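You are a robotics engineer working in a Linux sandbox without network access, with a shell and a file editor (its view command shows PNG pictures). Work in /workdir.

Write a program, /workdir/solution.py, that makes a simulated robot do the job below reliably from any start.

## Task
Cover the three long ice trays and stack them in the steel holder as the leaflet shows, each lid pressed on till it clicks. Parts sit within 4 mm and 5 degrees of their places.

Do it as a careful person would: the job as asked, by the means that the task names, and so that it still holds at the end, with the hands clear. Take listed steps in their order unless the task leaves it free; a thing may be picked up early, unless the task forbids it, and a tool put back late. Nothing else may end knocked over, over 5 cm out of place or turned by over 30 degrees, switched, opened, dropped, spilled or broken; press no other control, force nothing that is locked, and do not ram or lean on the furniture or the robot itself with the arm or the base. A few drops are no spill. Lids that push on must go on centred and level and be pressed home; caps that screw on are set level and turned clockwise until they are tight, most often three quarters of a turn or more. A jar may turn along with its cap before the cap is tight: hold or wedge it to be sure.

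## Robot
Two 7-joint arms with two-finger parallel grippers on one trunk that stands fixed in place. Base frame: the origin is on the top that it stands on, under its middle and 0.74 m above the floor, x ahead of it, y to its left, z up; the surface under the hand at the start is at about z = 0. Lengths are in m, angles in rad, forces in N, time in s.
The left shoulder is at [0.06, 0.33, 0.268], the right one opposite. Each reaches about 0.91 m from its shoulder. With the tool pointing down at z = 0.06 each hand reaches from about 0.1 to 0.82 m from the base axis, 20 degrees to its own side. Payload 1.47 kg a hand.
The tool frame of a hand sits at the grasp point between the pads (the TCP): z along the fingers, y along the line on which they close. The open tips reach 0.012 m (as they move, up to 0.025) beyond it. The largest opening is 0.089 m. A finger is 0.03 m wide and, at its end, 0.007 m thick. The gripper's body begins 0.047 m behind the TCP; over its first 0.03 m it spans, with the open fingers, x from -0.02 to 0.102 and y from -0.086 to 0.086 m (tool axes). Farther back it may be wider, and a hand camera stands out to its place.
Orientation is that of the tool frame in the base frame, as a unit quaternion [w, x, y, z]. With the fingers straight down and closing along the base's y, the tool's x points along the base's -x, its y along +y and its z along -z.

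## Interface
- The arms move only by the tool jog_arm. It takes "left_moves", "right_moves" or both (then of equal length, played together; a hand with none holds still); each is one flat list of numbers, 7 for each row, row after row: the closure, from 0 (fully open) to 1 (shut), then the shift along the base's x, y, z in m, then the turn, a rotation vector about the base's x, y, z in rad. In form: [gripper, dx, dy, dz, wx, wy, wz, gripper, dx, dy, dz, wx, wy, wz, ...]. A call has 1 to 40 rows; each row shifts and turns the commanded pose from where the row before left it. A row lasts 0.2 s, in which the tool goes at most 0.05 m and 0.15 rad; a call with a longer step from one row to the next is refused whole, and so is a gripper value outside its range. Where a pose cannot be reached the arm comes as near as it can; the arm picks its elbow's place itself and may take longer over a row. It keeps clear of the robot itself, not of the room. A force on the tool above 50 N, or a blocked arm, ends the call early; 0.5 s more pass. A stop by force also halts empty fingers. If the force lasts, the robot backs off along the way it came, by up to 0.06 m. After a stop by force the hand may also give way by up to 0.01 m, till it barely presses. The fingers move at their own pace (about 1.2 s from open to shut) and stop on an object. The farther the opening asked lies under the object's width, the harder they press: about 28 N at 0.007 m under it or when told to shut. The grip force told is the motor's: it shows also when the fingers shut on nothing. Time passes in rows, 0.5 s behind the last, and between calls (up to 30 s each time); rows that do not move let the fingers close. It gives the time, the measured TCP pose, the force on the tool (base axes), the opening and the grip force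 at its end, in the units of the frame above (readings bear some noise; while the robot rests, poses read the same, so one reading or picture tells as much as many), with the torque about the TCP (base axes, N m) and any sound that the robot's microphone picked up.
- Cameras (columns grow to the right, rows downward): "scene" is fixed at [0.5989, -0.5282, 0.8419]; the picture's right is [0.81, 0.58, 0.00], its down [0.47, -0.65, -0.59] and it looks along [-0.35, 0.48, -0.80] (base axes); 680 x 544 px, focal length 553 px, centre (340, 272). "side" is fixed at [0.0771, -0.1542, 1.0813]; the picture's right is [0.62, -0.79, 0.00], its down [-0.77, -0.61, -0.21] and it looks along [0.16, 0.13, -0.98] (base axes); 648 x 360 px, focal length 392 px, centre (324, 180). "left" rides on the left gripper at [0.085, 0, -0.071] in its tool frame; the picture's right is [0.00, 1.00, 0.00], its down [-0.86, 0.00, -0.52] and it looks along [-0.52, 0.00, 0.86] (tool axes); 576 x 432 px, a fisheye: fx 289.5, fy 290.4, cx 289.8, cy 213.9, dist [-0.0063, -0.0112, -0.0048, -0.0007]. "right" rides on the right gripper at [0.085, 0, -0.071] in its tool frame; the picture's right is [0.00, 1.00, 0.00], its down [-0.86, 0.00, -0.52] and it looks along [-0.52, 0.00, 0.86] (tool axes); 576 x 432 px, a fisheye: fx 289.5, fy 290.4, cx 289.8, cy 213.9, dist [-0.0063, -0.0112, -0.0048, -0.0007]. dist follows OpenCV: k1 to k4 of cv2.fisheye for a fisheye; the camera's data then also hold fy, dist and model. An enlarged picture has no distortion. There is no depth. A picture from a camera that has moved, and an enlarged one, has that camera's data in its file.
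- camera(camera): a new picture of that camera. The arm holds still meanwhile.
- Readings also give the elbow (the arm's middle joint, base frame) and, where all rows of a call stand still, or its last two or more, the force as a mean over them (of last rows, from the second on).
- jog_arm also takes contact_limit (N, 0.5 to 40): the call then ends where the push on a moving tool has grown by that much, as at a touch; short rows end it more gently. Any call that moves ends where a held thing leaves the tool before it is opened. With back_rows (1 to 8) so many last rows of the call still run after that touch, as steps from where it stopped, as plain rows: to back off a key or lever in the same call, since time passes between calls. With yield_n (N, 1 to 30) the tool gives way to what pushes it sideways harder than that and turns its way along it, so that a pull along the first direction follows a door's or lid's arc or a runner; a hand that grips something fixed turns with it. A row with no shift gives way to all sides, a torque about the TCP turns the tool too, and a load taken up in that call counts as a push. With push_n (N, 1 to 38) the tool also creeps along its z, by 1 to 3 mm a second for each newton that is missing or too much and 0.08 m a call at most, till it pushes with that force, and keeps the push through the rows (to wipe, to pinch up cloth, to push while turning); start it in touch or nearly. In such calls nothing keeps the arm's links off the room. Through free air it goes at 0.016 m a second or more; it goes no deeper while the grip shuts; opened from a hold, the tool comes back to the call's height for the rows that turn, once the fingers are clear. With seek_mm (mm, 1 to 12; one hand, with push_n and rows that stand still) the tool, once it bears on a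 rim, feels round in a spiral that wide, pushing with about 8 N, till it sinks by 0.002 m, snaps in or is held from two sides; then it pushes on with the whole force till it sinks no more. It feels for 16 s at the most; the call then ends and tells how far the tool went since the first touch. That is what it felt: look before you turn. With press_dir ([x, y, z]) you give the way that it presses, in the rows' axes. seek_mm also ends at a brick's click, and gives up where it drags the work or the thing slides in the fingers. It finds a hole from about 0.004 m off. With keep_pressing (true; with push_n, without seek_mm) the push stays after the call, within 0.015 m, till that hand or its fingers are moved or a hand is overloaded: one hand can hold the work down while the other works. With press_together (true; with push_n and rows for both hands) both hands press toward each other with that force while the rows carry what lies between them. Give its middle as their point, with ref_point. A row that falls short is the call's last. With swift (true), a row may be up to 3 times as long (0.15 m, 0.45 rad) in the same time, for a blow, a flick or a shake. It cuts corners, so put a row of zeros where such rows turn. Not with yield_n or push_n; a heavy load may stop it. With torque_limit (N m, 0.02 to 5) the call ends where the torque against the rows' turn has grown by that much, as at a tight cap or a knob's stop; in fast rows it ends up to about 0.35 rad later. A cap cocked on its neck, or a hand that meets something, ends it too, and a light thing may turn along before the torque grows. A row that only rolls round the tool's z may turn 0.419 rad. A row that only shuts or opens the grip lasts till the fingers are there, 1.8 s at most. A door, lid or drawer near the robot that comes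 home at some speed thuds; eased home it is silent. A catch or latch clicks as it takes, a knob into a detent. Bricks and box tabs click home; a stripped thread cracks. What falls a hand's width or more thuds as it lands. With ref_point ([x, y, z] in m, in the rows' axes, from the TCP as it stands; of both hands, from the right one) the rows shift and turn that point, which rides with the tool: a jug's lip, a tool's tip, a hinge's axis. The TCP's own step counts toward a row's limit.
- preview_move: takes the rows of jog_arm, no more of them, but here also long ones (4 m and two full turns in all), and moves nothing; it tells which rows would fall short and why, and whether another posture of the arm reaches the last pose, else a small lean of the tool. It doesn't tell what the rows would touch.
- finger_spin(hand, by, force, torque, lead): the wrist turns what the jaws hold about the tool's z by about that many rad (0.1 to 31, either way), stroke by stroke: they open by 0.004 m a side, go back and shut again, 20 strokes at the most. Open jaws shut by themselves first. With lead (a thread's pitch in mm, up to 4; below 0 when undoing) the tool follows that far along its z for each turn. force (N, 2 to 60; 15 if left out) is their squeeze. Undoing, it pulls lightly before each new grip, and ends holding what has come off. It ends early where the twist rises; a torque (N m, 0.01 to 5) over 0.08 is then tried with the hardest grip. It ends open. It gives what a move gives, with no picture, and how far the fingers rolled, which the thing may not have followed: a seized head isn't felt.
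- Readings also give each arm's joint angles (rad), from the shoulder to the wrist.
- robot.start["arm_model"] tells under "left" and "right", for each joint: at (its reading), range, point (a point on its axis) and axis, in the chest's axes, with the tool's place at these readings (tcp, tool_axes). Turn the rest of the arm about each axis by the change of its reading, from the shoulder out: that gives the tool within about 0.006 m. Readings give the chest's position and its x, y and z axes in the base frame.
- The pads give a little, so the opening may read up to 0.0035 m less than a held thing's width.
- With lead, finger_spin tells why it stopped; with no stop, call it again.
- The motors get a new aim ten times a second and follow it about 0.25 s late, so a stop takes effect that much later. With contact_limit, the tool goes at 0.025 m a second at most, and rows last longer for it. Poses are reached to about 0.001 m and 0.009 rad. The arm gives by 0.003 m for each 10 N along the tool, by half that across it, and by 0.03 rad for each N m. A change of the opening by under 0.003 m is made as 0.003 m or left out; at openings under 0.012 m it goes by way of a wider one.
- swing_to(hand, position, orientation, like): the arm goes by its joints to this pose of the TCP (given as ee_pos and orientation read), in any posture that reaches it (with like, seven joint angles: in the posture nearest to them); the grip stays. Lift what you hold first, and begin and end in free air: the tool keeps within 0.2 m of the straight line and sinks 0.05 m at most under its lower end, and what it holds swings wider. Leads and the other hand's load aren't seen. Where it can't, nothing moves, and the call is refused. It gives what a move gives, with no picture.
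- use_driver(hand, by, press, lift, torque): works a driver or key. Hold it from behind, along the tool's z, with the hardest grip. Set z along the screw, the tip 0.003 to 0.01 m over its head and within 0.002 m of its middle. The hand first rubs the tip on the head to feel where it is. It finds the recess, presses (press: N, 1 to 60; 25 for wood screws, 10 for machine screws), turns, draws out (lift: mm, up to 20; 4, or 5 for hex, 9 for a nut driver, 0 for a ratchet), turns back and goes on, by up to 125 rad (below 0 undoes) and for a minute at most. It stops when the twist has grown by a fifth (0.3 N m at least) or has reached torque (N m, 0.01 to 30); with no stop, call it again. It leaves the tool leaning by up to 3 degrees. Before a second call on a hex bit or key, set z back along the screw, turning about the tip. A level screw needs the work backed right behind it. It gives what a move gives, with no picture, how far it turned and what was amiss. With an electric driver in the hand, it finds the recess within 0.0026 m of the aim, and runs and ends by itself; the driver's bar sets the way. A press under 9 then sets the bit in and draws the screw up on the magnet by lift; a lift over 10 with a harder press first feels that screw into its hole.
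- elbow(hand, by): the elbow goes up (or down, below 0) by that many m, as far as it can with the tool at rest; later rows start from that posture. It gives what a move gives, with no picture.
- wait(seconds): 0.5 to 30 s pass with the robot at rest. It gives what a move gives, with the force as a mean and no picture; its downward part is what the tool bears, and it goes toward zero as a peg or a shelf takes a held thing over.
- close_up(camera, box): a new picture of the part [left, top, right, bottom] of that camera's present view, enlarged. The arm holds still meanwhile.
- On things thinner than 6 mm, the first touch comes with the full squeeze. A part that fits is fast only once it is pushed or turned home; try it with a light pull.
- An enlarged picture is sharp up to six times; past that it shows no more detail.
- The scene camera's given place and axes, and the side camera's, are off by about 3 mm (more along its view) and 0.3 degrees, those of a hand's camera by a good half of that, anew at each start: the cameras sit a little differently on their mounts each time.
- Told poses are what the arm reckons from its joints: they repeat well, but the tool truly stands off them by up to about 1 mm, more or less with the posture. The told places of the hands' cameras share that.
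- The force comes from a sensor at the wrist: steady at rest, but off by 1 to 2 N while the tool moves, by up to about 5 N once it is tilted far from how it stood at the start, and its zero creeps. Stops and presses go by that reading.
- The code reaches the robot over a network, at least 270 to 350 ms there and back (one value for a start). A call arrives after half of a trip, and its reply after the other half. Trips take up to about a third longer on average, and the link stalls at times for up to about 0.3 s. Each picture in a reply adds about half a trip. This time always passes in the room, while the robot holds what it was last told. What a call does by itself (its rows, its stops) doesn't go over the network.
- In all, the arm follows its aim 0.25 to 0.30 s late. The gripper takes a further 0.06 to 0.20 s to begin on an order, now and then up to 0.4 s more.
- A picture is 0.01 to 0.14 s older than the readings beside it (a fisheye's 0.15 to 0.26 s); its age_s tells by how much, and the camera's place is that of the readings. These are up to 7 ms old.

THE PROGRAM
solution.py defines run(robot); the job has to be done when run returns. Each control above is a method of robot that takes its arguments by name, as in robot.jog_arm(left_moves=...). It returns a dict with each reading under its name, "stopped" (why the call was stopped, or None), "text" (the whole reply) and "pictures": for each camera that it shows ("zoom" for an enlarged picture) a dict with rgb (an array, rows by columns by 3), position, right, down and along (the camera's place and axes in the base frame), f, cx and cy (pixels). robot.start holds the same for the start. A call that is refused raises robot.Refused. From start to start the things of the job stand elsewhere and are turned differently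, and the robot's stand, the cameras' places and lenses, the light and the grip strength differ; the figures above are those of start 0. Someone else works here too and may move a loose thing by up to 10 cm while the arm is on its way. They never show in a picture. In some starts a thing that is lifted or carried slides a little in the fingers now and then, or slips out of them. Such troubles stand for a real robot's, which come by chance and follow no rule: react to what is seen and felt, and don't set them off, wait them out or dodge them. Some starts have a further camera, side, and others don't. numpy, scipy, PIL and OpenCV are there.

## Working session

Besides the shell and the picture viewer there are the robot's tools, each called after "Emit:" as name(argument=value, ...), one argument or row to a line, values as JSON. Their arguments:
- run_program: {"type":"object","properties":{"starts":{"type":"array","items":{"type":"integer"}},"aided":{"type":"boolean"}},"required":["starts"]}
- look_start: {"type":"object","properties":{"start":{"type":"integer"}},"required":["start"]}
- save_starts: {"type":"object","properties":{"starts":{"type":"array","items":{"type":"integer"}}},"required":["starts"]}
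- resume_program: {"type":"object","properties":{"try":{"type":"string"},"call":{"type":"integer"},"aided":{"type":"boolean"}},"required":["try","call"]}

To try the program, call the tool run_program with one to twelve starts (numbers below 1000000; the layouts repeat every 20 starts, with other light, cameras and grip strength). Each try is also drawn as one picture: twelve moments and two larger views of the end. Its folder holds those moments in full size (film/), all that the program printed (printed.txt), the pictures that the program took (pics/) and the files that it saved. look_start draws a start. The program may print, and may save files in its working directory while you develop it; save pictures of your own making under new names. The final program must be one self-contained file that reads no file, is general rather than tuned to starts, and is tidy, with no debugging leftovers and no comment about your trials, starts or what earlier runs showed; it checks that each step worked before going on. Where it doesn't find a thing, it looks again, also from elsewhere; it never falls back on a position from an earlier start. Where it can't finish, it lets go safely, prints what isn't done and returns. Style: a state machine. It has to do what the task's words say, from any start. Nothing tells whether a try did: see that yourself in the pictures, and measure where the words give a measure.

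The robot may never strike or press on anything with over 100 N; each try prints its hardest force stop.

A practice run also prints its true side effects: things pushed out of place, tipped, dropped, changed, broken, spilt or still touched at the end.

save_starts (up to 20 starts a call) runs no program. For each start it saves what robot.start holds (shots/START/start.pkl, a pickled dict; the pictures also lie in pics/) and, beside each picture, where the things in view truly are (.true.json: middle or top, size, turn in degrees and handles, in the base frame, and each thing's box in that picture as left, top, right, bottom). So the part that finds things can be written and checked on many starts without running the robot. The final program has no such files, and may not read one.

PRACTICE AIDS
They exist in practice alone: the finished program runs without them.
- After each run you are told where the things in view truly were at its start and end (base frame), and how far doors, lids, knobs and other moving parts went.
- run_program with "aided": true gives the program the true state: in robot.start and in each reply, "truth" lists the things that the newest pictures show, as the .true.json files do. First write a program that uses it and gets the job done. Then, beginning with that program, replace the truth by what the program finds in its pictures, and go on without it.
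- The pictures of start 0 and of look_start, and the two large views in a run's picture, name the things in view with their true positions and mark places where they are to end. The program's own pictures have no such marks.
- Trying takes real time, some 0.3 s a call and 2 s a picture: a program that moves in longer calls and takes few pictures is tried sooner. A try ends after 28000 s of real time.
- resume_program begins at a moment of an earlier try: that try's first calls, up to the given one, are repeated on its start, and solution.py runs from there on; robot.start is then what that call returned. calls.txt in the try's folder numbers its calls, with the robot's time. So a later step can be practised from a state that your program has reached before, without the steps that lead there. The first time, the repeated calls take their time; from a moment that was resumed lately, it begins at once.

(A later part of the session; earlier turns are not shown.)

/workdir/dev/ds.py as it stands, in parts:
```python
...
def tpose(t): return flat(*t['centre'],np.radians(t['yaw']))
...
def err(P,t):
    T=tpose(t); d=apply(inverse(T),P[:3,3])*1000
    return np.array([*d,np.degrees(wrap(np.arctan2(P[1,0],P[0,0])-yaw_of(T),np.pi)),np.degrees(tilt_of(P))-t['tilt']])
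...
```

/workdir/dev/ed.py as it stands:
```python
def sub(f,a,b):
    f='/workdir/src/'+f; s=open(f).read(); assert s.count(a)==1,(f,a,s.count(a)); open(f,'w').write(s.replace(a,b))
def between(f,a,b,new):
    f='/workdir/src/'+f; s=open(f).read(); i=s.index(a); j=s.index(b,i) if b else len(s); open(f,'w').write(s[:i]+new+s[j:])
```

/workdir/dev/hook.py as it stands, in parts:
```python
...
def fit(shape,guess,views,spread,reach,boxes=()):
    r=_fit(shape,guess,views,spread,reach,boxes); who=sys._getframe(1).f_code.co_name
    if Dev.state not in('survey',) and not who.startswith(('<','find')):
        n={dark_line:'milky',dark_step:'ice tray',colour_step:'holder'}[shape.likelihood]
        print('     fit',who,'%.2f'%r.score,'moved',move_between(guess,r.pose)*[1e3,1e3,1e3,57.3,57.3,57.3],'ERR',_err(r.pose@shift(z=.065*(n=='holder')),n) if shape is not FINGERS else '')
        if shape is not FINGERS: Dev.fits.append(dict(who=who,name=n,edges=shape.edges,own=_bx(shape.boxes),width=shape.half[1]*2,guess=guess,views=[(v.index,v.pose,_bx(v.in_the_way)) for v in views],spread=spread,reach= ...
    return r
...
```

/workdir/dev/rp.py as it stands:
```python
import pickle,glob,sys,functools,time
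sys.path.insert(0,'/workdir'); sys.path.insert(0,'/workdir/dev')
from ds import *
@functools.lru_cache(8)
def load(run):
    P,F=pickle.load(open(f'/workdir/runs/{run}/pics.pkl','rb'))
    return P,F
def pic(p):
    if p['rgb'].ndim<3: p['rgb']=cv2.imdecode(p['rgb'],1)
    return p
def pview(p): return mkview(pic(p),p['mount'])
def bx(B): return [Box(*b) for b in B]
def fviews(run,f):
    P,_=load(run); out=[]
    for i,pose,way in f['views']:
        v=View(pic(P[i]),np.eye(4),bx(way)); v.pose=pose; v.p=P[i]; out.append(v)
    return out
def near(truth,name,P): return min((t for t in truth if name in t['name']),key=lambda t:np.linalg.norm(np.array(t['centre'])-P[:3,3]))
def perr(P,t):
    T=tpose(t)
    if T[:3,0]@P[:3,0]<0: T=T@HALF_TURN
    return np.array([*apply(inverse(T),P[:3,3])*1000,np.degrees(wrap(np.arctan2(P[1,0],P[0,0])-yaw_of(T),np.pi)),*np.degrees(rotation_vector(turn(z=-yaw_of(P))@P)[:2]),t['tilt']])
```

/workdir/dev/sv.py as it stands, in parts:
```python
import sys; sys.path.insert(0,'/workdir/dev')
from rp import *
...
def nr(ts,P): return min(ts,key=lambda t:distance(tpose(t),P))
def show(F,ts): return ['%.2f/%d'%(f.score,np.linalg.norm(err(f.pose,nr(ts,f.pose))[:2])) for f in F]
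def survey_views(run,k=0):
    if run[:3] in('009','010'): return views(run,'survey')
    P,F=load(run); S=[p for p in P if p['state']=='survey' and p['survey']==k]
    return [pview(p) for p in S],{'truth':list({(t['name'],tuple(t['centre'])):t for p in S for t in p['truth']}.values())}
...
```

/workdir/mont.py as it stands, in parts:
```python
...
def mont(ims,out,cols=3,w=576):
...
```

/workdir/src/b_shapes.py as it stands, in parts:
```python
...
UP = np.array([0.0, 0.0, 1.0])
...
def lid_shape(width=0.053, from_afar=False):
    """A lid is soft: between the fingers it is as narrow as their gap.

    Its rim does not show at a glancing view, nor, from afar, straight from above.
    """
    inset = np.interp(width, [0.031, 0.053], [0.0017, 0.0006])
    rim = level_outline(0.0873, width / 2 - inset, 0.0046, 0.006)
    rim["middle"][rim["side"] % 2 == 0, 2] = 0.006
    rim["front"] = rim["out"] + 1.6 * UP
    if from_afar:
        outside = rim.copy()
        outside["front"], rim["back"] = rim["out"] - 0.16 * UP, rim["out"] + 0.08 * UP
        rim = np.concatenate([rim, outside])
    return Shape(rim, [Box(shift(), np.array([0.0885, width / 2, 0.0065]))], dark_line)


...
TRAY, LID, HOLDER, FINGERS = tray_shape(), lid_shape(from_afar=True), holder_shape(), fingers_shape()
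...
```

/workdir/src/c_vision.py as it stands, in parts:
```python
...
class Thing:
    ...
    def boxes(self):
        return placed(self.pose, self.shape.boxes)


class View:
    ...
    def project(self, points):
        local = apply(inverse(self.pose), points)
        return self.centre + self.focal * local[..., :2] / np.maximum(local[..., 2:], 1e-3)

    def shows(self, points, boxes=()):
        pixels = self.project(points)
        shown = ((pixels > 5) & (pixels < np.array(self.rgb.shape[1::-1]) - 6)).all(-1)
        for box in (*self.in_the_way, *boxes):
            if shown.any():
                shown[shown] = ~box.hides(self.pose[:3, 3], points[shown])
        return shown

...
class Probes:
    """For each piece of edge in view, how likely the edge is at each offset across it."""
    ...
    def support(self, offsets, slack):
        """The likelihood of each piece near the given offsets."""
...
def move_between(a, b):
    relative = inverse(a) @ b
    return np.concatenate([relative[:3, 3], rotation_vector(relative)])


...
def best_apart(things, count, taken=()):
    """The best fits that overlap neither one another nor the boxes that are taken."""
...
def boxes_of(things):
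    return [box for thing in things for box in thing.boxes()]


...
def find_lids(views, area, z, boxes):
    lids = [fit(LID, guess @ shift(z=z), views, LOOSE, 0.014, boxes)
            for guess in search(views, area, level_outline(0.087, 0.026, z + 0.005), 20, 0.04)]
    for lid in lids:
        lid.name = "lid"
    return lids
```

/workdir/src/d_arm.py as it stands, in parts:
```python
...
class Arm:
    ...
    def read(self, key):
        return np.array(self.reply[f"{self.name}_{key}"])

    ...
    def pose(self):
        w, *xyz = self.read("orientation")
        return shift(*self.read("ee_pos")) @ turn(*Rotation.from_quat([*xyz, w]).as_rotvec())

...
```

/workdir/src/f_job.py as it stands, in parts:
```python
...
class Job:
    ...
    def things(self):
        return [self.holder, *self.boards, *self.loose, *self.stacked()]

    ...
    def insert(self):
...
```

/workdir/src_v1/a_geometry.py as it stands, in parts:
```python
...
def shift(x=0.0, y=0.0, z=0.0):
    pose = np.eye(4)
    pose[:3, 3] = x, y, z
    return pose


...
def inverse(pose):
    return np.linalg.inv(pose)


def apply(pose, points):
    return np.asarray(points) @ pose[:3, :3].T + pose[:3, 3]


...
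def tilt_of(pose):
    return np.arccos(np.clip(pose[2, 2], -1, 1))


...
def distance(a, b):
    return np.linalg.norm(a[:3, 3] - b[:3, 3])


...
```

```bash
cd /workdir && for s in 34 35 37; do echo == $s; grep -E -B2 "^approach:" runs/019_start$s/printed.txt | cut -c1-150; grep -E "^      lid|survey" runs/019_start$s/printed.txt | cut -c1-150; done; echo; sed -n 132,142p runs/019_start26/printed.txt | cut -c1-150; sed -n 160,170p runs/019_start35/printed.txt | cut -c1-150; grep TRUTH runs/019_start37/printed.txt | head -1 | cut -c1-700
```

```text
== 34
[411s call 233] approach 5
     fit approach 0.44 moved [ 1.5  0.1 -0.1 -0.   0.1  0.8] ERR [ 2.  -0.3  1.1  0.8  6.6  7. ]
approach: the lid is not where it was
[8s call 4] survey 0
      lid 0.88 [ 212.7 -393.1   18.1] [ 0.5 -0.5  1.1  0.   6.7  7. ]
      lid 0.87 [ 341.8 -374.    22.2] [-0.9  1.3  0.2  0.1  1.3  0. ]
      lid 0.86 [ 438.9 -334.8   21.1] [-0.7  0.3  0.1 -0.5  2.5  4. ]
[428s call 239] survey 5
      lid 0.85 [ 211.8 -393.1   17.6] [-0.3  0.1  0.6  0.1  6.3  7. ]
== 35
[350s call 216] approach 3
     fit approach 0.36 moved [-3.8 -0.4 -0.1 -0.   0.   0.1] ERR [-30.6  -0.1  -2.4  -0.2   0.8   0. ]
approach: the lid is not where it was
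[8s call 4] survey 0
      lid 0.90 [ 214.4 -278.7   17.4] [-1.5  0.8 -0.6 -0.1  6.6  8. ]
      lid 0.71 [ 350.1 -224.6   21.6] [ 0.4 -0.1 -0.4 -0.2  0.4  0. ]
      lid 0.61 [ 433.2 -233.6   21.1] [ 0.5 -0.1 -0.9 -0.3  1.1  0. ]
[86s call 60] survey 0
      lid 0.84 [ 214.4 -278.    17.9] [-1.   0.4 -0.1 -0.1  7.4  8. ]
      lid 0.70 [ 432.1 -234.9   22.6] [-1.   0.8  0.6  0.3  2.2  0. ]
      lid 0.56 [ 346.9 -251.6   19.8] [-26.8   0.3  -2.2  -0.3   0.8   0. ]
[365s call 222] survey 3
      lid 0.93 [ 214.3 -278.6   17.4] [-1.4  0.8 -0.6 -0.1  6.6  8. ]
      lid 0.61 [ 350.  -224.3   21.6] [ 0.7  0.1 -0.4 -0.2  0.4  0. ]
[613s call 372] survey 5
      lid 0.78 [ 272.5 -358.2   15.9] [-0.5 -0.2  0.9  0.4  6.5  6. ]
[696s call 431] survey 5
      lid 0.70 [ 272.  -357.8   17. ] [ 0.1 -0.2  2.   1.1  4.9  6. ]
== 37
[494s call 310] approach 3
     fit approach 0.31 moved [ 9.4  0.2 -0.1 -0.  -0.   0.1] ERR [27.9 -0.7 -0.5 -0.4  0.3  0. ]
approach: the lid is not where it was
[8s call 4] survey 0
      lid 0.86 [ 231.7 -211.1   21.1] [-0.2  0.2 -0.9 -0.2  0.7  0. ]
      lid 0.77 [ 413.9 -309.9   19.2] [ 0.4 -0.8 -0.8  0.1  4.7  4. ]
      lid 0.66 [ 321.5 -237.9   21.6] [ 0.1 -0.4 -0.4 -0.4  0.4  0. ]
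[345s call 197] survey 3
      lid 0.88 [ 414.5 -309.8   19.5] [ 0.4 -0.4 -0.5  0.2  3.3  4. ]
      lid 0.61 [ 342.4 -242.8   19.9] [-1.8 -0.6 -2.1 -0.6  1.2  0. ]
[428s call 256] survey 3
      lid 0.75 [ 414.6 -309.7   19.1] [ 0.5 -0.4 -0.9  0.1  4.6  4. ]
      lid 0.57 [ 344.8 -222.7   21.6] [18.5 -0.8 -0.4 -0.5  0.3  0. ]
[510s call 316] survey 3
      lid 0.88 [ 414.5 -309.8   19.4] [ 0.4 -0.4 -0.6  0.1  3.3  4. ]
      lid 0.57 [ 342.3 -242.8   20.5] [-1.8 -0.5 -1.5 -0.5  1.   0. ]

[441s call 251] advance 5
[446s call 252] plan 5
     grasp right off [-0.  0. -9.] lean -0.00 open 0.074 True strain 0.07
[449s call 254] sight_holder 5
     fit measure_holder 0.70 moved [-0.6  0.  -0.   0.   0.  -0. ] ERR [-0.   0.9 -0.  -0.8  0.   0. ]
     fit measure_tray 0.86 moved [-1.6 -0.9 -0.   0.   0.1  0.5] ERR [-0.6  0.2 -0.  -0.3  0.1  0. ]
[454s call 256] approach 5
     fit approach 0.48 moved [-13.3  -0.2  -0.1  -0.    0.    0.3] ERR [-32.1  -0.3  -1.3   0.4   1.6   0. ]
[462s call 259] pick 5
[472s call 263] carry 5
     fit carry 0.85 moved [ 0.2 -2.1  0.   0.   0.   0.8] ERR [ 0.2 -1.2  0.  -0.1  0.   0. ]
[579s call 358] plan 5
     grasp right off [14.  -0.  -1.5] lean 0.35 open 0.074 True strain 0.65
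[581s call 360] sight_holder 5
     fit measure_holder 0.76 moved [-0.   3.8 -0.  -0.   0.  -0. ] ERR [-0.5  1.5 -0.   0.1  0.   0. ]
     fit measure_tray 0.79 moved [-0.3 -1.1  0.3  0.   0.2  0.2] ERR [-0.3  1.3 -0.7  0.3  0.2  0. ]
[586s call 362] approach 5
     fit approach 0.81 moved [-0.5 -0.9 -0.  -0.   0.   0.1] ERR [-1.9 -0.  -0.5  0.   6.6  8. ]
[595s call 365] pick 5
[604s call 369] carry 5
carry: the part slipped out of the fingers
[608s call 370] recover 5
      TRUTH [(' free', [0.334, -0.003, 0.065], -20.0, 0), ('black', [0.335, -0.004, 0.028], -20.0, 0), ('red i', [0.335, -0.004, 0.071], -20.0, 0), ('teal ', [0.272, 0.25, 0.028], -79.0, 0), ('milky', [0.342, -0.241, 0.022], 84.0, 0), ('milky', [0.335, -0.004, 0.047], 160.0, 0), ('milky', [0.414, -0.31, 0.02], -114.0, 4)]
```

```bash
cd /workdir && cat > /tmp/v.py <<'E'
import sys; sys.path.insert(0,'/workdir/dev')
from rp import *
from sv import survey_views
ims=[]
def rect(v,T,k=2600):
    g=np.stack(np.meshgrid(np.arange(-0.125,0.125,1/k),np.arange(-0.04,0.04,1/k)),-1); g=np.dstack([g,np.full(g.shape[:2],0.005)])
    im=cv2.remap(v.rgb[...,::-1].copy(),v.project(apply(T,g)).astype(np.float32),None,cv2.INTER_CUBIC)
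    e=apply(inverse(T),v.pose[:3,3]); cv2.putText(im,str((e*100).round().astype(int)),(200,20),0,0.6,(0,0,255),1); return im
for run,k,xy in (('019_start35',1,(.35,-.225)),('019_start37',2,(.342,-.241))):
    V,T=survey_views(run,k); t=tpose(near(T['truth'],'milky',shift(*xy,0.02)))
    for v in V:
        if v.shows(apply(t,[[.087,0,0],[-.087,0,0]])).any(): ims.append(rect(v,t))
    print(len(ims))
for run,lev in (('019_start26',5),('019_start34',5),('019_start35',3),('019_start37',3)):
    P,F=load(run)
    f=[f for f in F if f['who']=='approach' and f['level']==lev][-2 if run[-2:]=='37' else 0]; v=fviews(run,f)[0]
    ims.append(rect(v,tpose(near(f['truth'],'milky',f['guess']))))
mont(ims,'/tmp/m.png',3,600)
E
python3 /tmp/v.py
```

```text
14
28
```

View /tmp/m.png

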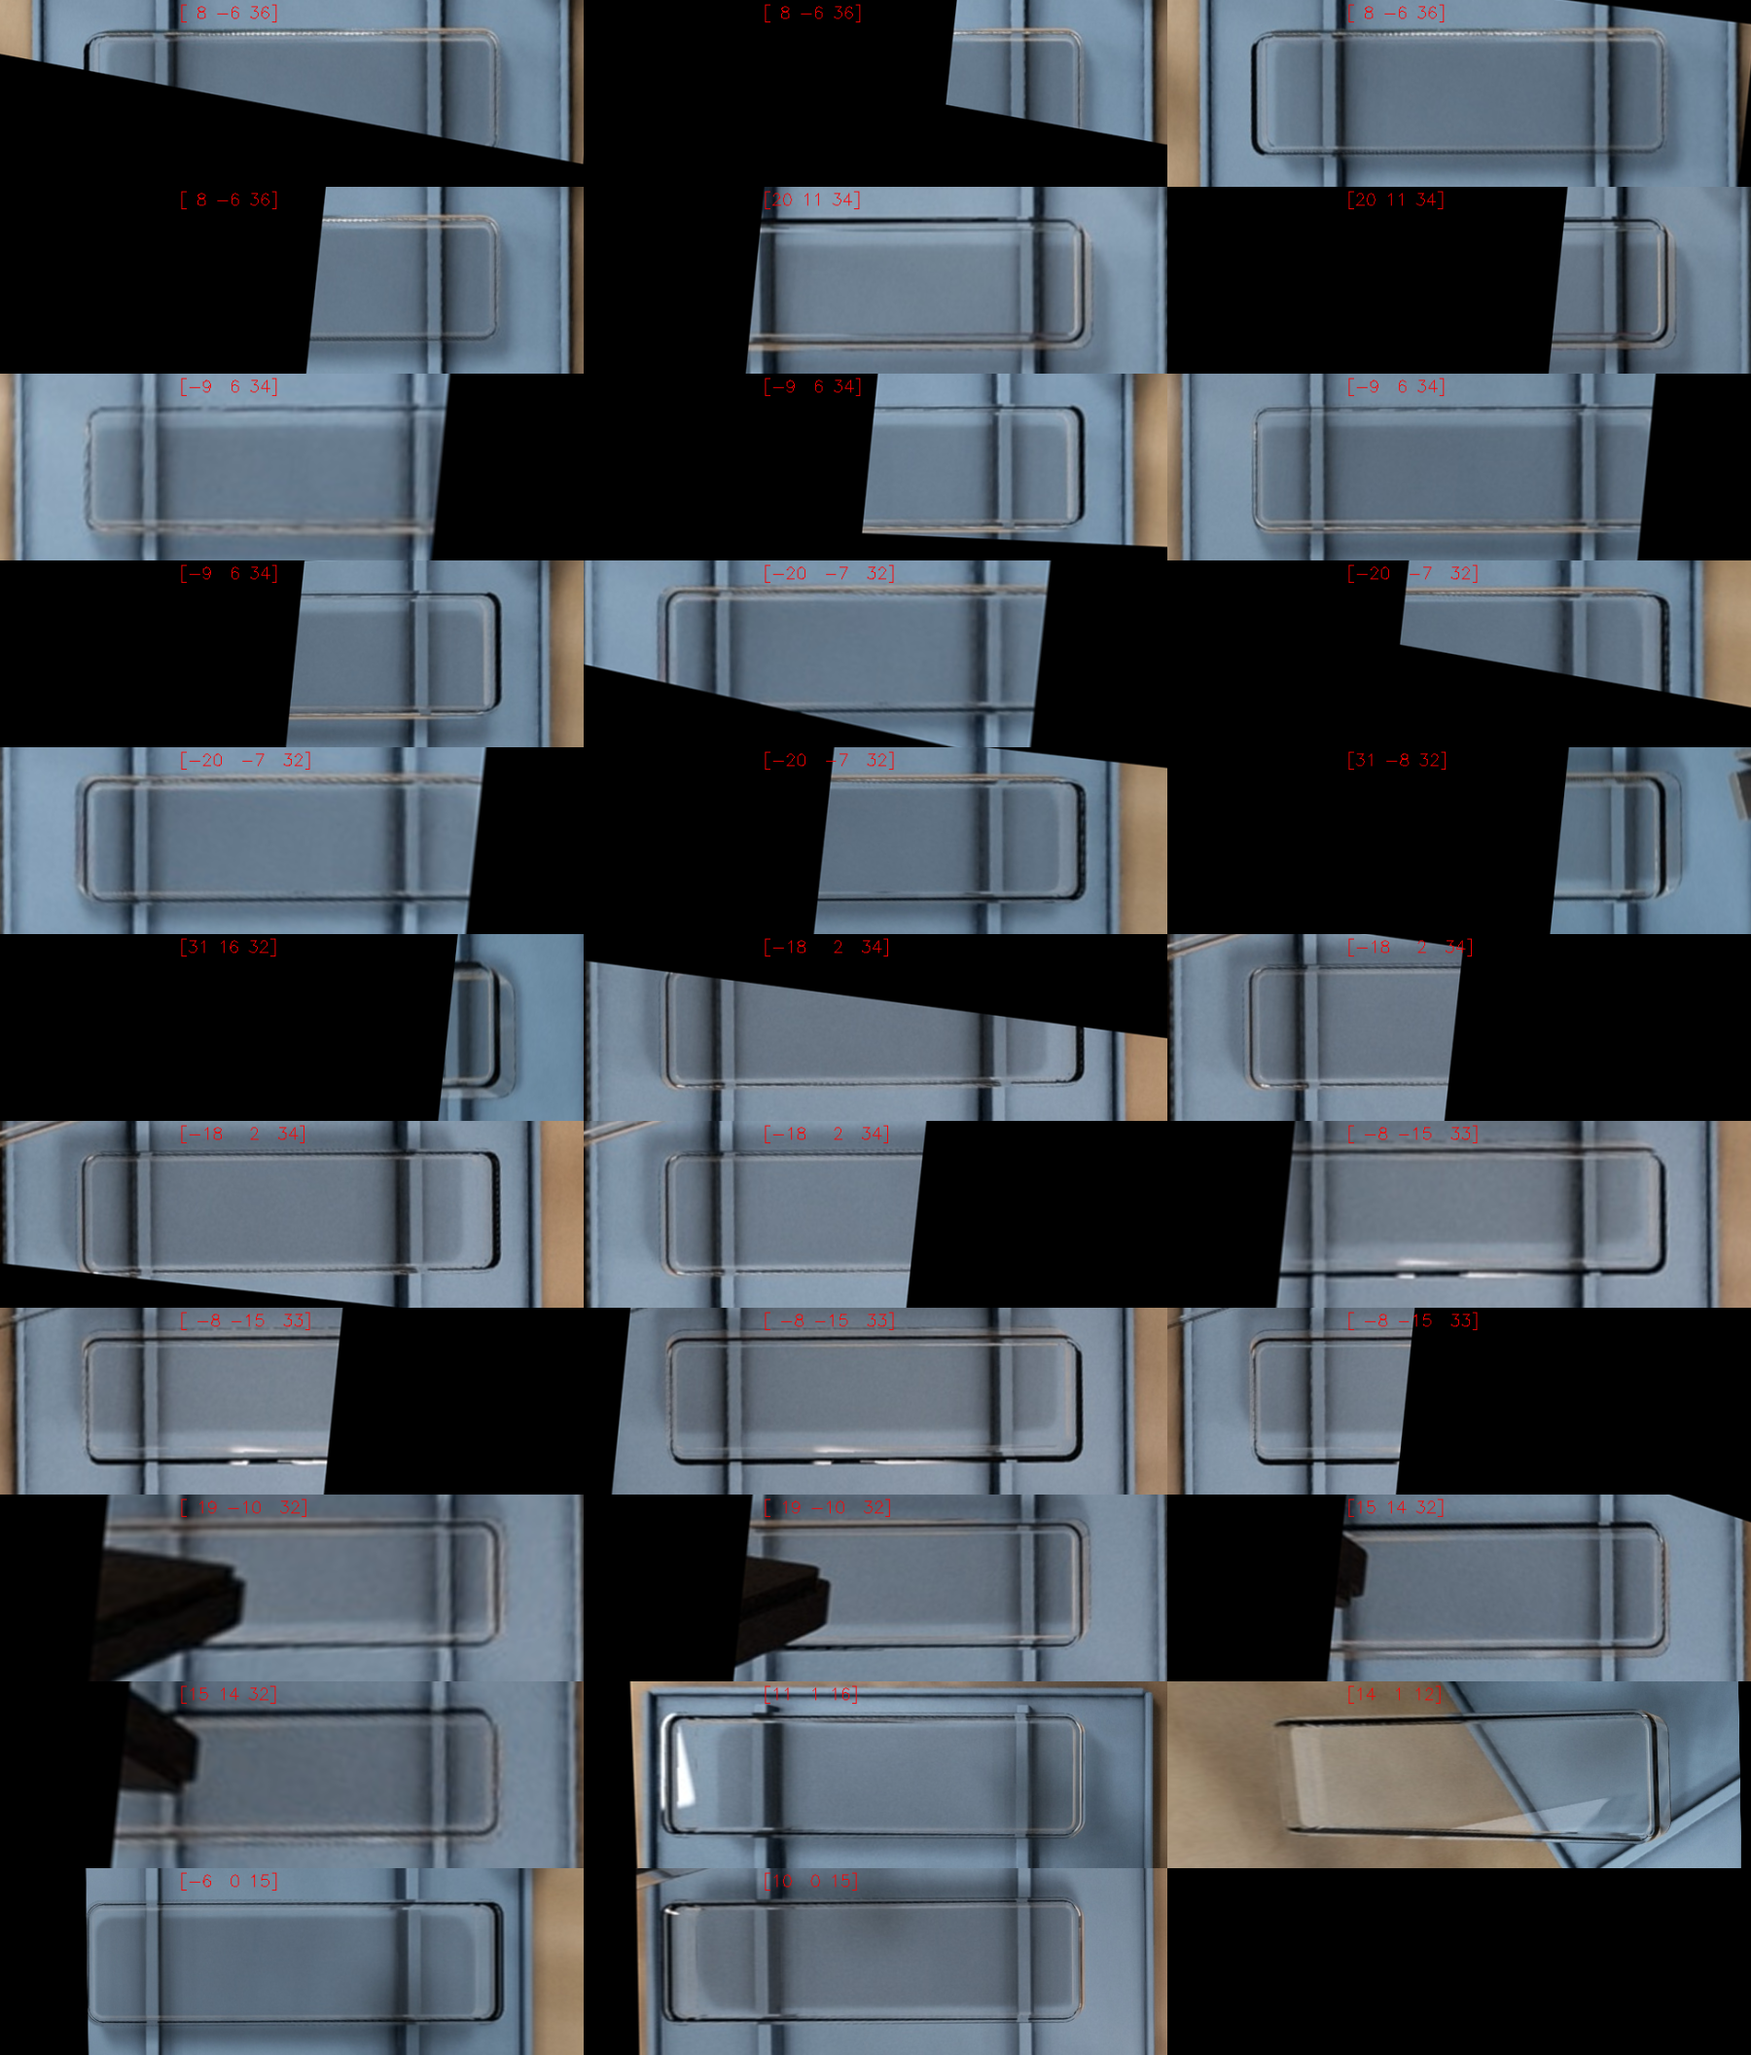

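```bash
cd /workdir/dev && cat fs.py && cat > sv2.py <<'E'
import sys; sys.path.insert(0,'/workdir/dev')
from rp import *
from sv import *
def one(a):
    run,k=a
    V,T=survey_views(run,k); load.cache_clear()
    A=((0.04,-0.64),(0.64,0.64))
    if not things(T,'holder'): return ''
    H=Thing(HOLDER,at0(tpose(things(T,'holder')[0])))
    ls=[t for t in things(T,'milky') if distance(at0(tpose(t)),H.pose)>0.03]
    if not ls: return ''
    solid=H.boxes()+boxes_of(Thing(TRAY,tpose(t)) for t in things(T,'ice tray') if 'long' in t['name'])
    F=find_lids(V,A,0.018,solid)
    L=best_apart(F,len(ls)+1,solid)
    e=lambda f:np.linalg.norm(err(f.pose,nr(ls,f.pose))[:2])
    return ' '.join([run,str(k),str(len(ls)),*show(L,ls),'| best false %.2f'%max([f.score for f in F if e(f)>8]+[0]),str([t['tilt'] for t in ls if t['tilt']>30] or '')])
at0=lambda P:shift(z=-P[2,3])@P
if __name__=='__main__':
    jobs=[]
    for d in [d for a in sys.argv[1:] for d in sorted(glob.glob(f'/workdir/runs/{a}*'))]:
        n=open(d+'/printed.txt').read().count('] survey')
        jobs+=[(d.split('/')[-1],k) for k in range(min(n,3))]
    with Pool(2) as p:
        for r in p.imap(one,jobs):
            if r: print(r)
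E
python3 - <<'E'
from ed import *
sub('b_shapes.py','''    Its rim does not show at a glancing view, nor, from afar, straight from above.
''','''    Its rim does not show at a glancing view, nor, from afar, straight from above. The last
    stretches of the long sides count by themselves, so that a fit that is off along it scores low.
''')
sub('b_shapes.py','''    rim["front"] = rim["out"] + 1.6 * UP
''','''    for side, end in ((4, 1), (5, -1)):
        rim["side"][(rim["out"][:, 1] != 0) & (end * rim["middle"][:, 0] > 0.068)] = side
    rim["front"] = rim["out"] + 1.3 * UP
''')
E
time python3 sv2.py 017 019
```

```text
import sys; sys.path.insert(0,'/workdir/dev')
from rp import *
rng=np.random.default_rng(0); R={}
LK={'milky':dark_line,'ice tray':dark_step,'holder':colour_step}
for run in [d.split('/')[-1] for a in sys.argv[1:] for d in sorted(glob.glob(f'/workdir/runs/{a}*'))]:
    for f in load(run)[1]:
        V=fviews(run,f); sh=Shape(f['edges'],bx(f['own']),LK[f['name']]); a=(V,f['spread'],f['reach'],bx(f['boxes']))
        r=fit(sh,f['guess'],*a); e=perr(r.pose@shift(z=.065*(f['name']=='holder')),near(f['truth'],f['name'],r.pose)); fs=[]
        for k in range(3):
            an=rng.uniform(0,6.28) if k else rng.choice([0,np.pi]); d=rng.uniform(.02,.1)
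            fs.append(fit(sh,f['guess']@shift(d*np.cos(an),d*np.sin(an)),*a).score)
        if r.score>0.25: R.setdefault((f['who'],f['name']),[]).append([r.score,*fs,*e[:4]])
for k,a in sorted(R.items()):
    a=np.array(a); print(k,len(a),'true',np.percentile(a[:,0],[0,10,50]),'along',np.percentile(a[:,1],[50,90,100]),'any',np.percentile(a[:,2:4],[50,90,100]),'err mean',a[:,4:].mean(0),'sd',a[:,4:].std(0))
017_start20 0 3 0.85/0 0.84/0 0.78/0 0.47/96 | best false 0.47 
017_start20 1 3 0.77/1 0.73/1 0.67/0 0.31/50 | best false 0.66 
017_start21 0 3 0.67/0 0.64/1 0.52/0 0.38/95 | best false 0.64 
017_start21 1 3 0.76/1 0.73/0 0.69/1 | best false 0.76 
017_start22 0 3 0.71/2 0.61/2 0.59/0 0.34/49 | best false 0.70 
017_start22 1 2 0.76/2 0.62/2 0.37/152 | best false 0.60 
017_start22 2 1 0.65/1 0.40/192 | best false 0.72 
017_start23 0 3 0.71/1 0.68/2 0.68/0 | best false 0.82 
017_start24 0 3 0.87/0 0.84/0 0.82/0 | best false 0.82 
017_start25 0 3 0.81/1 0.75/0 0.62/0 0.34/95 | best false 0.40 
019_start26 0 3 0.90/0 0.71/0 0.61/1 0.47/89 | best false 0.51 
019_start26 1 1 0.74/0 0.38/124 | best false 0.86 
019_start26 2 1 0.84/0 0.33/67 | best false 0.76 
019_start27 0 3 0.77/0 0.76/0 0.73/0 0.30/58 | best false 0.39 
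019_start27 1 2 0.84/1 0.80/0 0.36/117 | best false 0.54 
019_start27 2 2 0.76/1 0.70/35 0.59/0 | best false 0.86 
019_start28 0 3 0.82/0 0.81/0 0.76/0 0.38/91 | best false 0.45 
019_start29 0 3 0.86/1 0.73/1 0.62/2 0.31/56 | best false 0.47 
019_start30 0 3 0.91/1 0.81/1 0.77/1 0.35/98 | best false 0.47 
019_start31 0 3 0.84/1 0.82/0 0.80/1 | best false 0.40 
019_start32 0 3 0.88/2 0.87/0 0.56/3 0.37/114 | best false 0.66 
019_start33 0 3 0.84/0 0.76/0 0.73/0 0.36/128 | best false 0.60 
019_start33 1 1 0.75/0 0.46/158 | best false 0.93 
019_start34 0 3 0.88/0 0.88/1 0.87/0 0.31/94 | best false 0.52 
019_start34 1 1 0.86/0 0.36/128 | best false 0.57 
019_start35 0 3 0.90/1 0.71/0 0.61/0 | best false 0.40 
019_start35 1 3 0.84/1 0.70/1 0.52/1 0.25/227 | best false 0.81 
019_start35 2 2 0.92/1 0.61/0 0.39/98 | best false 0.82 
019_start36 0 3 0.92/2 0.84/1 0.80/1 0.38/78 | best false 0.56 
019_start37 0 3 0.86/0 0.77/0 0.66/0 0.46/94 | best false 0.55 
019_start37 1 2 0.86/0 0.61/1 0.29/120 | best false 0.77 
019_start37 2 2 0.75/0 0.52/0 0.38/104 | best false 0.73 
real	1m38.358s
user	3m10.068s
sys	0m1.707s
```

```bash
cd /workdir/dev && sed -i 's/for f in F if e(f)>8\]/for f in F if e(f)>8 and best_apart([f],1,solid)]/' sv2.py && python3 sv2.py 019_start27 019_start35 019_start37 019_start26 018_start26 018_start32; grep -E "^      lid|survey|TRUTH" ../runs/019_start27/printed.txt | cut -c1-500
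```

```text
019_start27 0 3 0.77/0 0.76/0 0.73/0 0.30/58 | best false 0.39 
019_start27 1 2 0.84/1 0.80/0 0.36/117 | best false 0.46 
019_start27 2 2 0.76/1 0.70/35 0.59/0 | best false 0.70 
019_start35 0 3 0.90/1 0.71/0 0.61/0 | best false 0.39 
019_start35 1 3 0.84/1 0.70/1 0.52/1 0.25/227 | best false 0.42 
019_start35 2 2 0.92/1 0.61/0 0.39/98 | best false 0.41 
019_start37 0 3 0.86/0 0.77/0 0.66/0 0.46/94 | best false 0.46 
019_start37 1 2 0.86/0 0.61/1 0.29/120 | best false 0.42 
019_start37 2 2 0.75/0 0.52/0 0.38/104 | best false 0.41 
019_start26 0 3 0.90/0 0.71/0 0.61/1 0.47/89 | best false 0.47 
019_start26 1 1 0.74/0 0.38/124 | best false 0.38 
019_start26 2 1 0.84/0 0.33/67 | best false 0.33 
018_start26 0 3 0.87/0 0.65/1 0.58/0 0.39/86 | best false 0.46 
018_start26 1 3 0.82/1 0.73/1 0.72/1 0.25/188 | best false 0.57 
018_start26 2 3 0.77/1 0.61/2 0.59/0 0.50/108 | best false 0.50 [175]
018_start32 0 3 0.90/0 0.89/1 0.59/0 0.36/114 | best false 0.40 
018_start32 1 2 0.78/2 0.73/3 0.40/53 | best false 0.40 [177]
018_start32 2 2 0.88/0 0.79/2 0.43/153 | best false 0.43 [177]
[8s call 4] survey 0
      lid 0.77 [ 430.4 -284.3   17.8] [ 0.8  0.5  1.8 -0.5 11.7 12. ]
      lid 0.76 [ 314.9 -237.4   21.5] [-0.4  0.1 -0.5  0.4  1.3  0. ]
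      lid 0.73 [ 233.1 -248.6   17.9] [ 0.4 -0.1 -4.1  0.1  7.2  0. ]
[316s call 185] survey 3
      lid 0.84 [ 319.  -142.3   18.8] [-0.3  1.  -0.2  0.5  4.1  4. ]
      lid 0.80 [ 231.1 -247.3   22.3] [ 0.7 -0.2  0.3  0.2  0.9  0. ]
      TRUTH [(' free', [0.319, 0.085, 0.065], -138.0, 0), ('black', [0.319, 0.085, 0.028], -137.0, 0), ('red i', [0.32, 0.084, 0.071], -137.0, 0), ('teal ', [0.29, 0.397, 0.028], -91.0, 0), ('milky', [0.231, -0.248, 0.022], -82.0, 0), ('milky', [0.319, 0.085, 0.047], -137.0, 0), ('milky', [0.32, -0.142, 0.019], 94.0, 4)]
[398s call 244] survey 3
      lid 0.77 [ 319.  -142.8   18.8] [-0.7  1.1 -0.2  0.3  3.9  4. ]
      lid 0.58 [ 231.3 -248.    22.7] [-0.  -0.3  0.7  0.2  0.9  0. ]
      TRUTH [(' free', [0.319, 0.085, 0.065], -138.0, 0), ('black', [0.319, 0.085, 0.028], -137.0, 0), ('red i', [0.32, 0.084, 0.071], -137.0, 0), ('teal ', [0.29, 0.397, 0.028], -91.0, 0), ('milky', [0.231, -0.248, 0.022], -82.0, 0), ('milky', [0.319, 0.085, 0.047], -137.0, 0), ('milky', [0.32, -0.142, 0.019], 94.0, 4)]
```

```bash
cd /workdir/dev && cat > /tmp/v.py <<'E'
import sys; sys.path.insert(0,'/workdir/dev')
from sv2 import *
V,T=survey_views('019_start27',2)
H=Thing(HOLDER,at0(tpose(things(T,'holder')[0])))
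solid=H.boxes()+boxes_of(Thing(TRAY,tpose(t)) for t in things(T,'ice tray') if 'long' in t['name'])
L=best_apart(find_lids(V,((0.04,-0.64),(0.64,0.64)),0.018,solid),3,solid)
for l in L:
    P=Probes(LID,l.pose,V,0.003,solid); s=P.support(np.zeros(len(P.sides)),.001)
    print(l.score,move_between(shift(),l.pose),np.degrees(tilt_of(l.pose)),np.bincount(P.sides),np.bincount(P.sides,s)/np.maximum(1,np.bincount(P.sides)),np.bincount(P.view_index))
E
python3 /tmp/v.py
```

```text
0.7634199994590136 [ 0.32 -0.14  0.02 -0.04  0.06  1.65] 3.851441719924804 [ 27  81  37 102  19  15] [0.74 0.75 0.94 0.8  0.73 0.88] [ 0  0  0  0 16  0  0  0 23  0  0  0  0  0 20  0 12  0 14  2 30  0 30  0 30  5 30  3 30  3 30  3]
0.7003517759221853 [ 0.22 -0.28  0.01  0.06  0.05  1.7 ] 4.179922879898306 [18 50  3 43  7  4] [0.71 0.94 0.71 0.66 0.62 0.69] [ 0  0  0  0  0  0  0  0  4  0  0  0  0  0  0  0 15  9  0  0 18 20  1  0 19 17  6  0 10  3  3]
0.5850793921357216 [ 0.23 -0.25  0.02 -0.    0.02  1.71] 0.8733407589507333 [21 70  9 36  9  6] [0.87 0.87 0.32 0.93 0.73 0.98] [ 0  0  0  0  0  0  0  0  7  0  0  0  0  0  3  0 18  9  0  0 23 14  0  0 22 15  6  0 11 11 12]
```

```bash
cd /workdir/dev && cat > ap.py <<'E'
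import sys; sys.path.insert(0,'/workdir/dev')
from rp import *
R=[]
for run in [d.split('/')[-1] for a in sys.argv[1:] for d in sorted(glob.glob(f'/workdir/runs/{a}*'))]:
    for f in load(run)[1]:
        if f['who']!='approach' or f['name']!='milky': continue
        V=fviews(run,f); sh=lid_shape(); a=(V,f['spread'],f['reach'],bx(f['boxes'])); t=near(f['truth'],'milky',f['guess'])
        g=f['guess']; e0=apply(inverse(g),t['centre'])
        if np.linalg.norm(e0)>0.008: g=g@shift(e0[0])
        r=fit(sh,g,*a); e=perr(r.pose,t)
        P=Probes(sh,r.pose,V,0.003); s=P.support(np.zeros(len(P.sides)),.001)
        fs=[fit(sh,g@shift(d),*a) for d in(-.027,.027)]
        fs=[x.score for x in fs if distance(x.pose,r.pose)>0.008]+[0]
        R.append([r.score,max(fs),*e[:4]])
        if r.score<0.62 or abs(e[0])>2.5 or max(fs)>0.48: print(run,f['level'],'%.2f false %.2f'%(r.score,max(fs)),e,np.bincount(P.sides,s)/np.maximum(1,np.bincount(P.sides)),apply(inverse(r.pose),V[0].pose[:3,3]))
    load.cache_clear()
R=np.array(R); print(len(R),np.percentile(R,[0,10,50,90,100],axis=0))
E
python3 ap.py 016 017 018 019
```

```text
016_start20 1 0.81 false 0.72 [-0.45  0.29 -1.39 -0.5   1.02  0.43  0.  ] [0.92 0.87 0.96 0.85 0.92 0.75] [0.07 0.   0.15]
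016_start21 1 0.75 false 0.62 [-0.71  0.41 -1.86  0.17  0.07  1.    0.  ] [0.81 0.86 0.98 0.7  0.91 0.71] [ 0.08 -0.    0.15]
016_start21 1 0.48 false 0.68 [-0.08  0.66 -2.4   0.03  0.07 -0.59  0.  ] [0.91 0.86 0.22 0.71 0.87 0.83] [ 0.07 -0.    0.16]
016_start23 1 0.72 false 0.67 [-0.84  0.3  -1.25 -0.1   1.37  0.42  0.  ] [0.86 0.85 0.95 0.65 0.81 0.72] [ 0.07 -0.    0.16]
016_start24 1 0.71 false 0.61 [ 0.49 -0.39 -1.87  0.31  0.57  0.63  0.  ] [0.88 0.87 0.95 0.63 0.89 0.73] [0.07 0.   0.16]
016_start24 1 0.74 false 0.61 [-0.59 -0.15 -1.45  0.27 -2.68 -0.16  0.  ] [0.92 0.83 0.8  0.69 0.79 0.82] [ 0.07 -0.    0.16]
016_start25 1 0.80 false 0.73 [-0.48 -0.27 -1.51  0.18 -0.19  0.55  0.  ] [0.91 0.87 0.93 0.79 0.91 0.75] [0.07 0.   0.16]
016_start25 1 0.61 false 0.76 [-0.37  0.35 -2.    0.07  0.16 -0.48  0.  ] [0.94 0.87 0.4  0.84 0.9  0.85] [ 0.07 -0.    0.16]
017_start20 1 0.76 false 0.69 [-0.46  0.04 -0.66 -0.4   0.93  0.4   0.  ] [0.93 0.87 0.96 0.71 0.87 0.7 ] [0.07 0.   0.15]
017_start20 1 0.82 false 0.69 [-0.45  0.93 -0.73 -0.41 -0.07 -0.59  0.  ] [0.94 0.87 0.88 0.79 0.8  0.84] [0.07 0.   0.15]
017_start21 1 0.58 false 0.49 [-0.5   0.35 -0.88 -0.2   0.21 -0.72  0.  ] [0.88 0.87 0.89 0.45 0.63 0.76] [ 0.07 -0.    0.15]
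017_start22 1 0.54 false 0.34 [-0.38  0.79  0.59  1.07  4.96 -0.14  6.  ] [0.97 0.88 0.37 0.58 0.83 0.55] [0.06 0.   0.16]
017_start23 1 0.68 false 0.58 [-1.08  0.2  -0.52 -0.25  1.42  0.1   0.  ] [0.91 0.85 0.98 0.59 0.73 0.71] [ 0.07 -0.    0.16]
017_start23 5 0.51 false 0.21 [  1.16  -0.53   0.86  -0.63 -10.16   4.36  13.  ] [0.93 0.78 0.93 0.37 0.64 0.59] [-0.03 -0.01  0.18]
017_start24 1 0.67 false 0.60 [ 0.44  0.   -1.26  0.26  0.51  0.54  0.  ] [0.91 0.86 0.99 0.57 0.82 0.73] [ 0.07 -0.    0.15]
017_start24 3 0.67 false 0.63 [-0.06 -0.03 -0.96  0.41 -1.87  0.58  0.  ] [0.9  0.85 0.95 0.58 0.82 0.66] [ 0.07 -0.    0.15]
017_start25 1 0.76 false 0.67 [-0.6  -0.02 -0.2  -0.08  0.45  0.25  0.  ] [0.95 0.75 0.99 0.75 0.83 0.73] [ 0.07 -0.    0.16]
017_start25 3 0.70 false 0.68 [-0.46  0.8  -0.53  0.12 -0.98  0.32  0.  ] [0.93 0.74 0.86 0.76 0.84 0.63] [ 0.09 -0.    0.15]
017_start25 5 0.60 false 0.28 [ 1.56 -0.32  0.26  0.44 -3.5  -4.98  7.  ] [0.97 0.96 0.   0.46 0.86 0.54] [ 0.13 -0.    0.13]
018_start26 1 0.83 false 0.68 [-0.48 -1.   -1.96  0.07  1.6   0.33  0.  ] [0.93 0.88 0.84 0.81 0.86 0.84] [0.05 0.   0.16]
018_start26 1 0.36 false 0.31 [-0.45 -1.66  1.83  0.21  0.26  0.1   0.  ] [0.87 0.97 0.35 0.16 0.57 0.52] [ 0.08 -0.    0.16]
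018_start26 5 0.49 false 0.37 [ -0.16   0.15   0.74  -0.48  -3.42   0.81 175.  ] [0.99 0.81 0.21 0.84 0.8  0.86] [ 0.09 -0.    0.16]
018_start27 1 0.76 false 0.69 [ 0.82 -0.32 -0.78  0.48  1.34 -0.02  0.  ] [0.96 0.88 0.97 0.7  0.81 0.75] [0.07 0.   0.16]
018_start27 1 0.51 false 0.51 [ 1.65 -0.63  0.56  0.93  0.52  0.78  0.  ] [0.98 0.97 0.   0.33 0.82 0.53] [ 0.11 -0.    0.16]
018_start30 1 0.81 false 0.62 [-0.12  2.55 -0.9   0.4   0.53  0.29  0.  ] [0.98 0.86 0.98 0.86 0.75 0.87] [0.07 0.   0.15]
018_start32 1 0.66 false 0.56 [-1.26  0.06  0.8  -0.4   7.54  3.51  9.  ] [0.94 0.58 0.62 0.89 0.86 0.6 ] [0.08 0.   0.16]
018_start32 3 0.44 false 0.39 [ -0.05  -1.74  -1.23  -0.37  -0.4   -0.9  177.  ] [0.99 0.92 0.03 0.95 0.91 0.88] [0.08 0.   0.16]
018_start32 3 0.46 false 0.34 [ -0.21  -2.05  -0.94  -0.49  -6.44   0.11 177.  ] [0.99 0.77 0.14 0.86 0.83 0.82] [0.08 0.   0.16]
019_start27 3 0.53 false 0.24 [ 2.23  1.38  1.7  -0.69 11.61 -1.1  12.  ] [0.97 0.37 0.   0.94 0.87 0.51] [0.12 0.   0.16]
019_start27 3 0.49 false 0.28 [ 1.66 -0.3   0.53  0.3   0.58  0.6   0.  ] [0.9  0.96 0.69 0.3  0.79 0.54] [ 0.1  -0.    0.16]
019_start28 1 0.79 false 0.70 [-0.25  0.37 -0.94  0.23 -0.    0.57  0.  ] [0.96 0.81 0.99 0.84 0.89 0.73] [ 0.07 -0.    0.15]
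019_start28 3 0.66 false 0.64 [-0.7  -0.07  0.01  0.01 -0.06  0.58  0.  ] [0.95 0.66 0.58 0.8  0.83 0.6 ] [ 0.09 -0.    0.15]
019_start28 5 0.51 false 0.31 [ 0.49 -0.39  0.14  0.55  0.77  0.34  0.  ] [0.89 0.96 0.91 0.33 0.71 0.56] [ 0.1  -0.    0.15]
019_start29 1 0.74 false 0.68 [-1.4   0.33 -1.08 -0.17 -1.35  0.67  0.  ] [0.94 0.76 0.98 0.76 0.82 0.67] [ 0.05 -0.    0.16]
019_start29 5 0.58 false 0.56 [ 0.07  0.31  0.49  0.48 -4.45  0.63  5.  ] [0.91 0.93 0.87 0.43 0.79 0.56] [0.1  0.   0.15]
019_start30 5 0.73 false 0.53 [ 1.21 -0.52 -0.5  -0.32  0.3   0.28  0.  ] [0.98 0.9  0.98 0.64 0.9  0.64] [0.1  0.   0.15]
019_start31 1 0.71 false 0.67 [-0.47  0.26 -0.7   0.1   1.34  0.61  0.  ] [0.92 0.85 0.97 0.64 0.83 0.69] [0.07 0.   0.16]
019_start34 5 0.46 false 0.24 [ 2.    1.72  0.95 -0.34 -3.92 -5.33  7.  ] [0.96 0.25 0.   0.97 0.84 0.5 ] [ 0.14 -0.    0.11]
019_start34 5 0.51 false 0.25 [ 1.93 -0.33  0.73  0.88 -3.54 -5.15  7.  ] [0.98 0.96 0.   0.32 0.89 0.52] [ 0.14 -0.    0.11]
019_start35 1 0.59 false 0.32 [-0.67  0.68  0.53  0.44 -1.81 -1.26  0.  ] [0.94 0.48 0.94 0.84 0.52 0.74] [ 0.07 -0.    0.16]
019_start35 3 0.41 false 0.77 [-2.56 -0.2  -2.05 -0.24  0.49 -0.66  0.  ] [0.01 0.89 0.99 0.88 0.92 0.88] [ 0.06 -0.    0.15]
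019_start35 5 0.43 false 0.24 [-1.73 -1.81  1.96  0.49 -3.82 -3.01  6.  ] [0.   0.97 0.93 0.21 0.72 0.61] [-0.11  0.    0.15]
019_start36 1 0.70 false 0.68 [-1.03  0.3   0.23  0.11 -0.25  0.64  0.  ] [0.97 0.72 0.65 0.79 0.77 0.67] [ 0.07 -0.    0.16]
019_start36 3 0.70 false 0.67 [-0.86 -0.1  -0.22 -0.13  1.33  0.6   0.  ] [0.97 0.85 0.74 0.64 0.82 0.63] [ 0.08 -0.    0.16]
019_start36 5 0.57 false 0.25 [-1.05  1.44  0.76 -0.03  0.74  0.83  0.  ] [0.93 0.42 0.92 0.92 0.72 0.58] [ 0.02 -0.    0.18]
019_start37 1 0.77 false 0.73 [-0.22 -0.06 -0.65 -0.48  0.11  0.39  0.  ] [0.95 0.8  0.99 0.84 0.9  0.68] [ 0.07 -0.    0.15]
019_start37 3 0.76 false 0.73 [ 0.18 -0.49 -0.61 -0.31 -0.06 -0.07  0.  ] [0.88 0.88 0.87 0.71 0.86 0.73] [ 0.1  -0.    0.15]
019_start37 5 0.76 false 0.57 [-0.09  0.1  -0.62  0.04  2.99  1.57  4.  ] [0.9  0.8  0.91 0.79 0.8  0.71] [0.04 0.   0.18]
94 [[ 0.36  0.21 -2.56 -2.05 -2.4  -0.69]
 [ 0.51  0.28 -1.05 -0.65 -1.57 -0.42]
 [ 0.74  0.35 -0.1   0.08 -0.65  0.05]
 [ 0.81  0.69  1.53  0.81  0.69  0.47]
 [ 0.86  0.77  2.3   2.55  1.96  1.07]]
```

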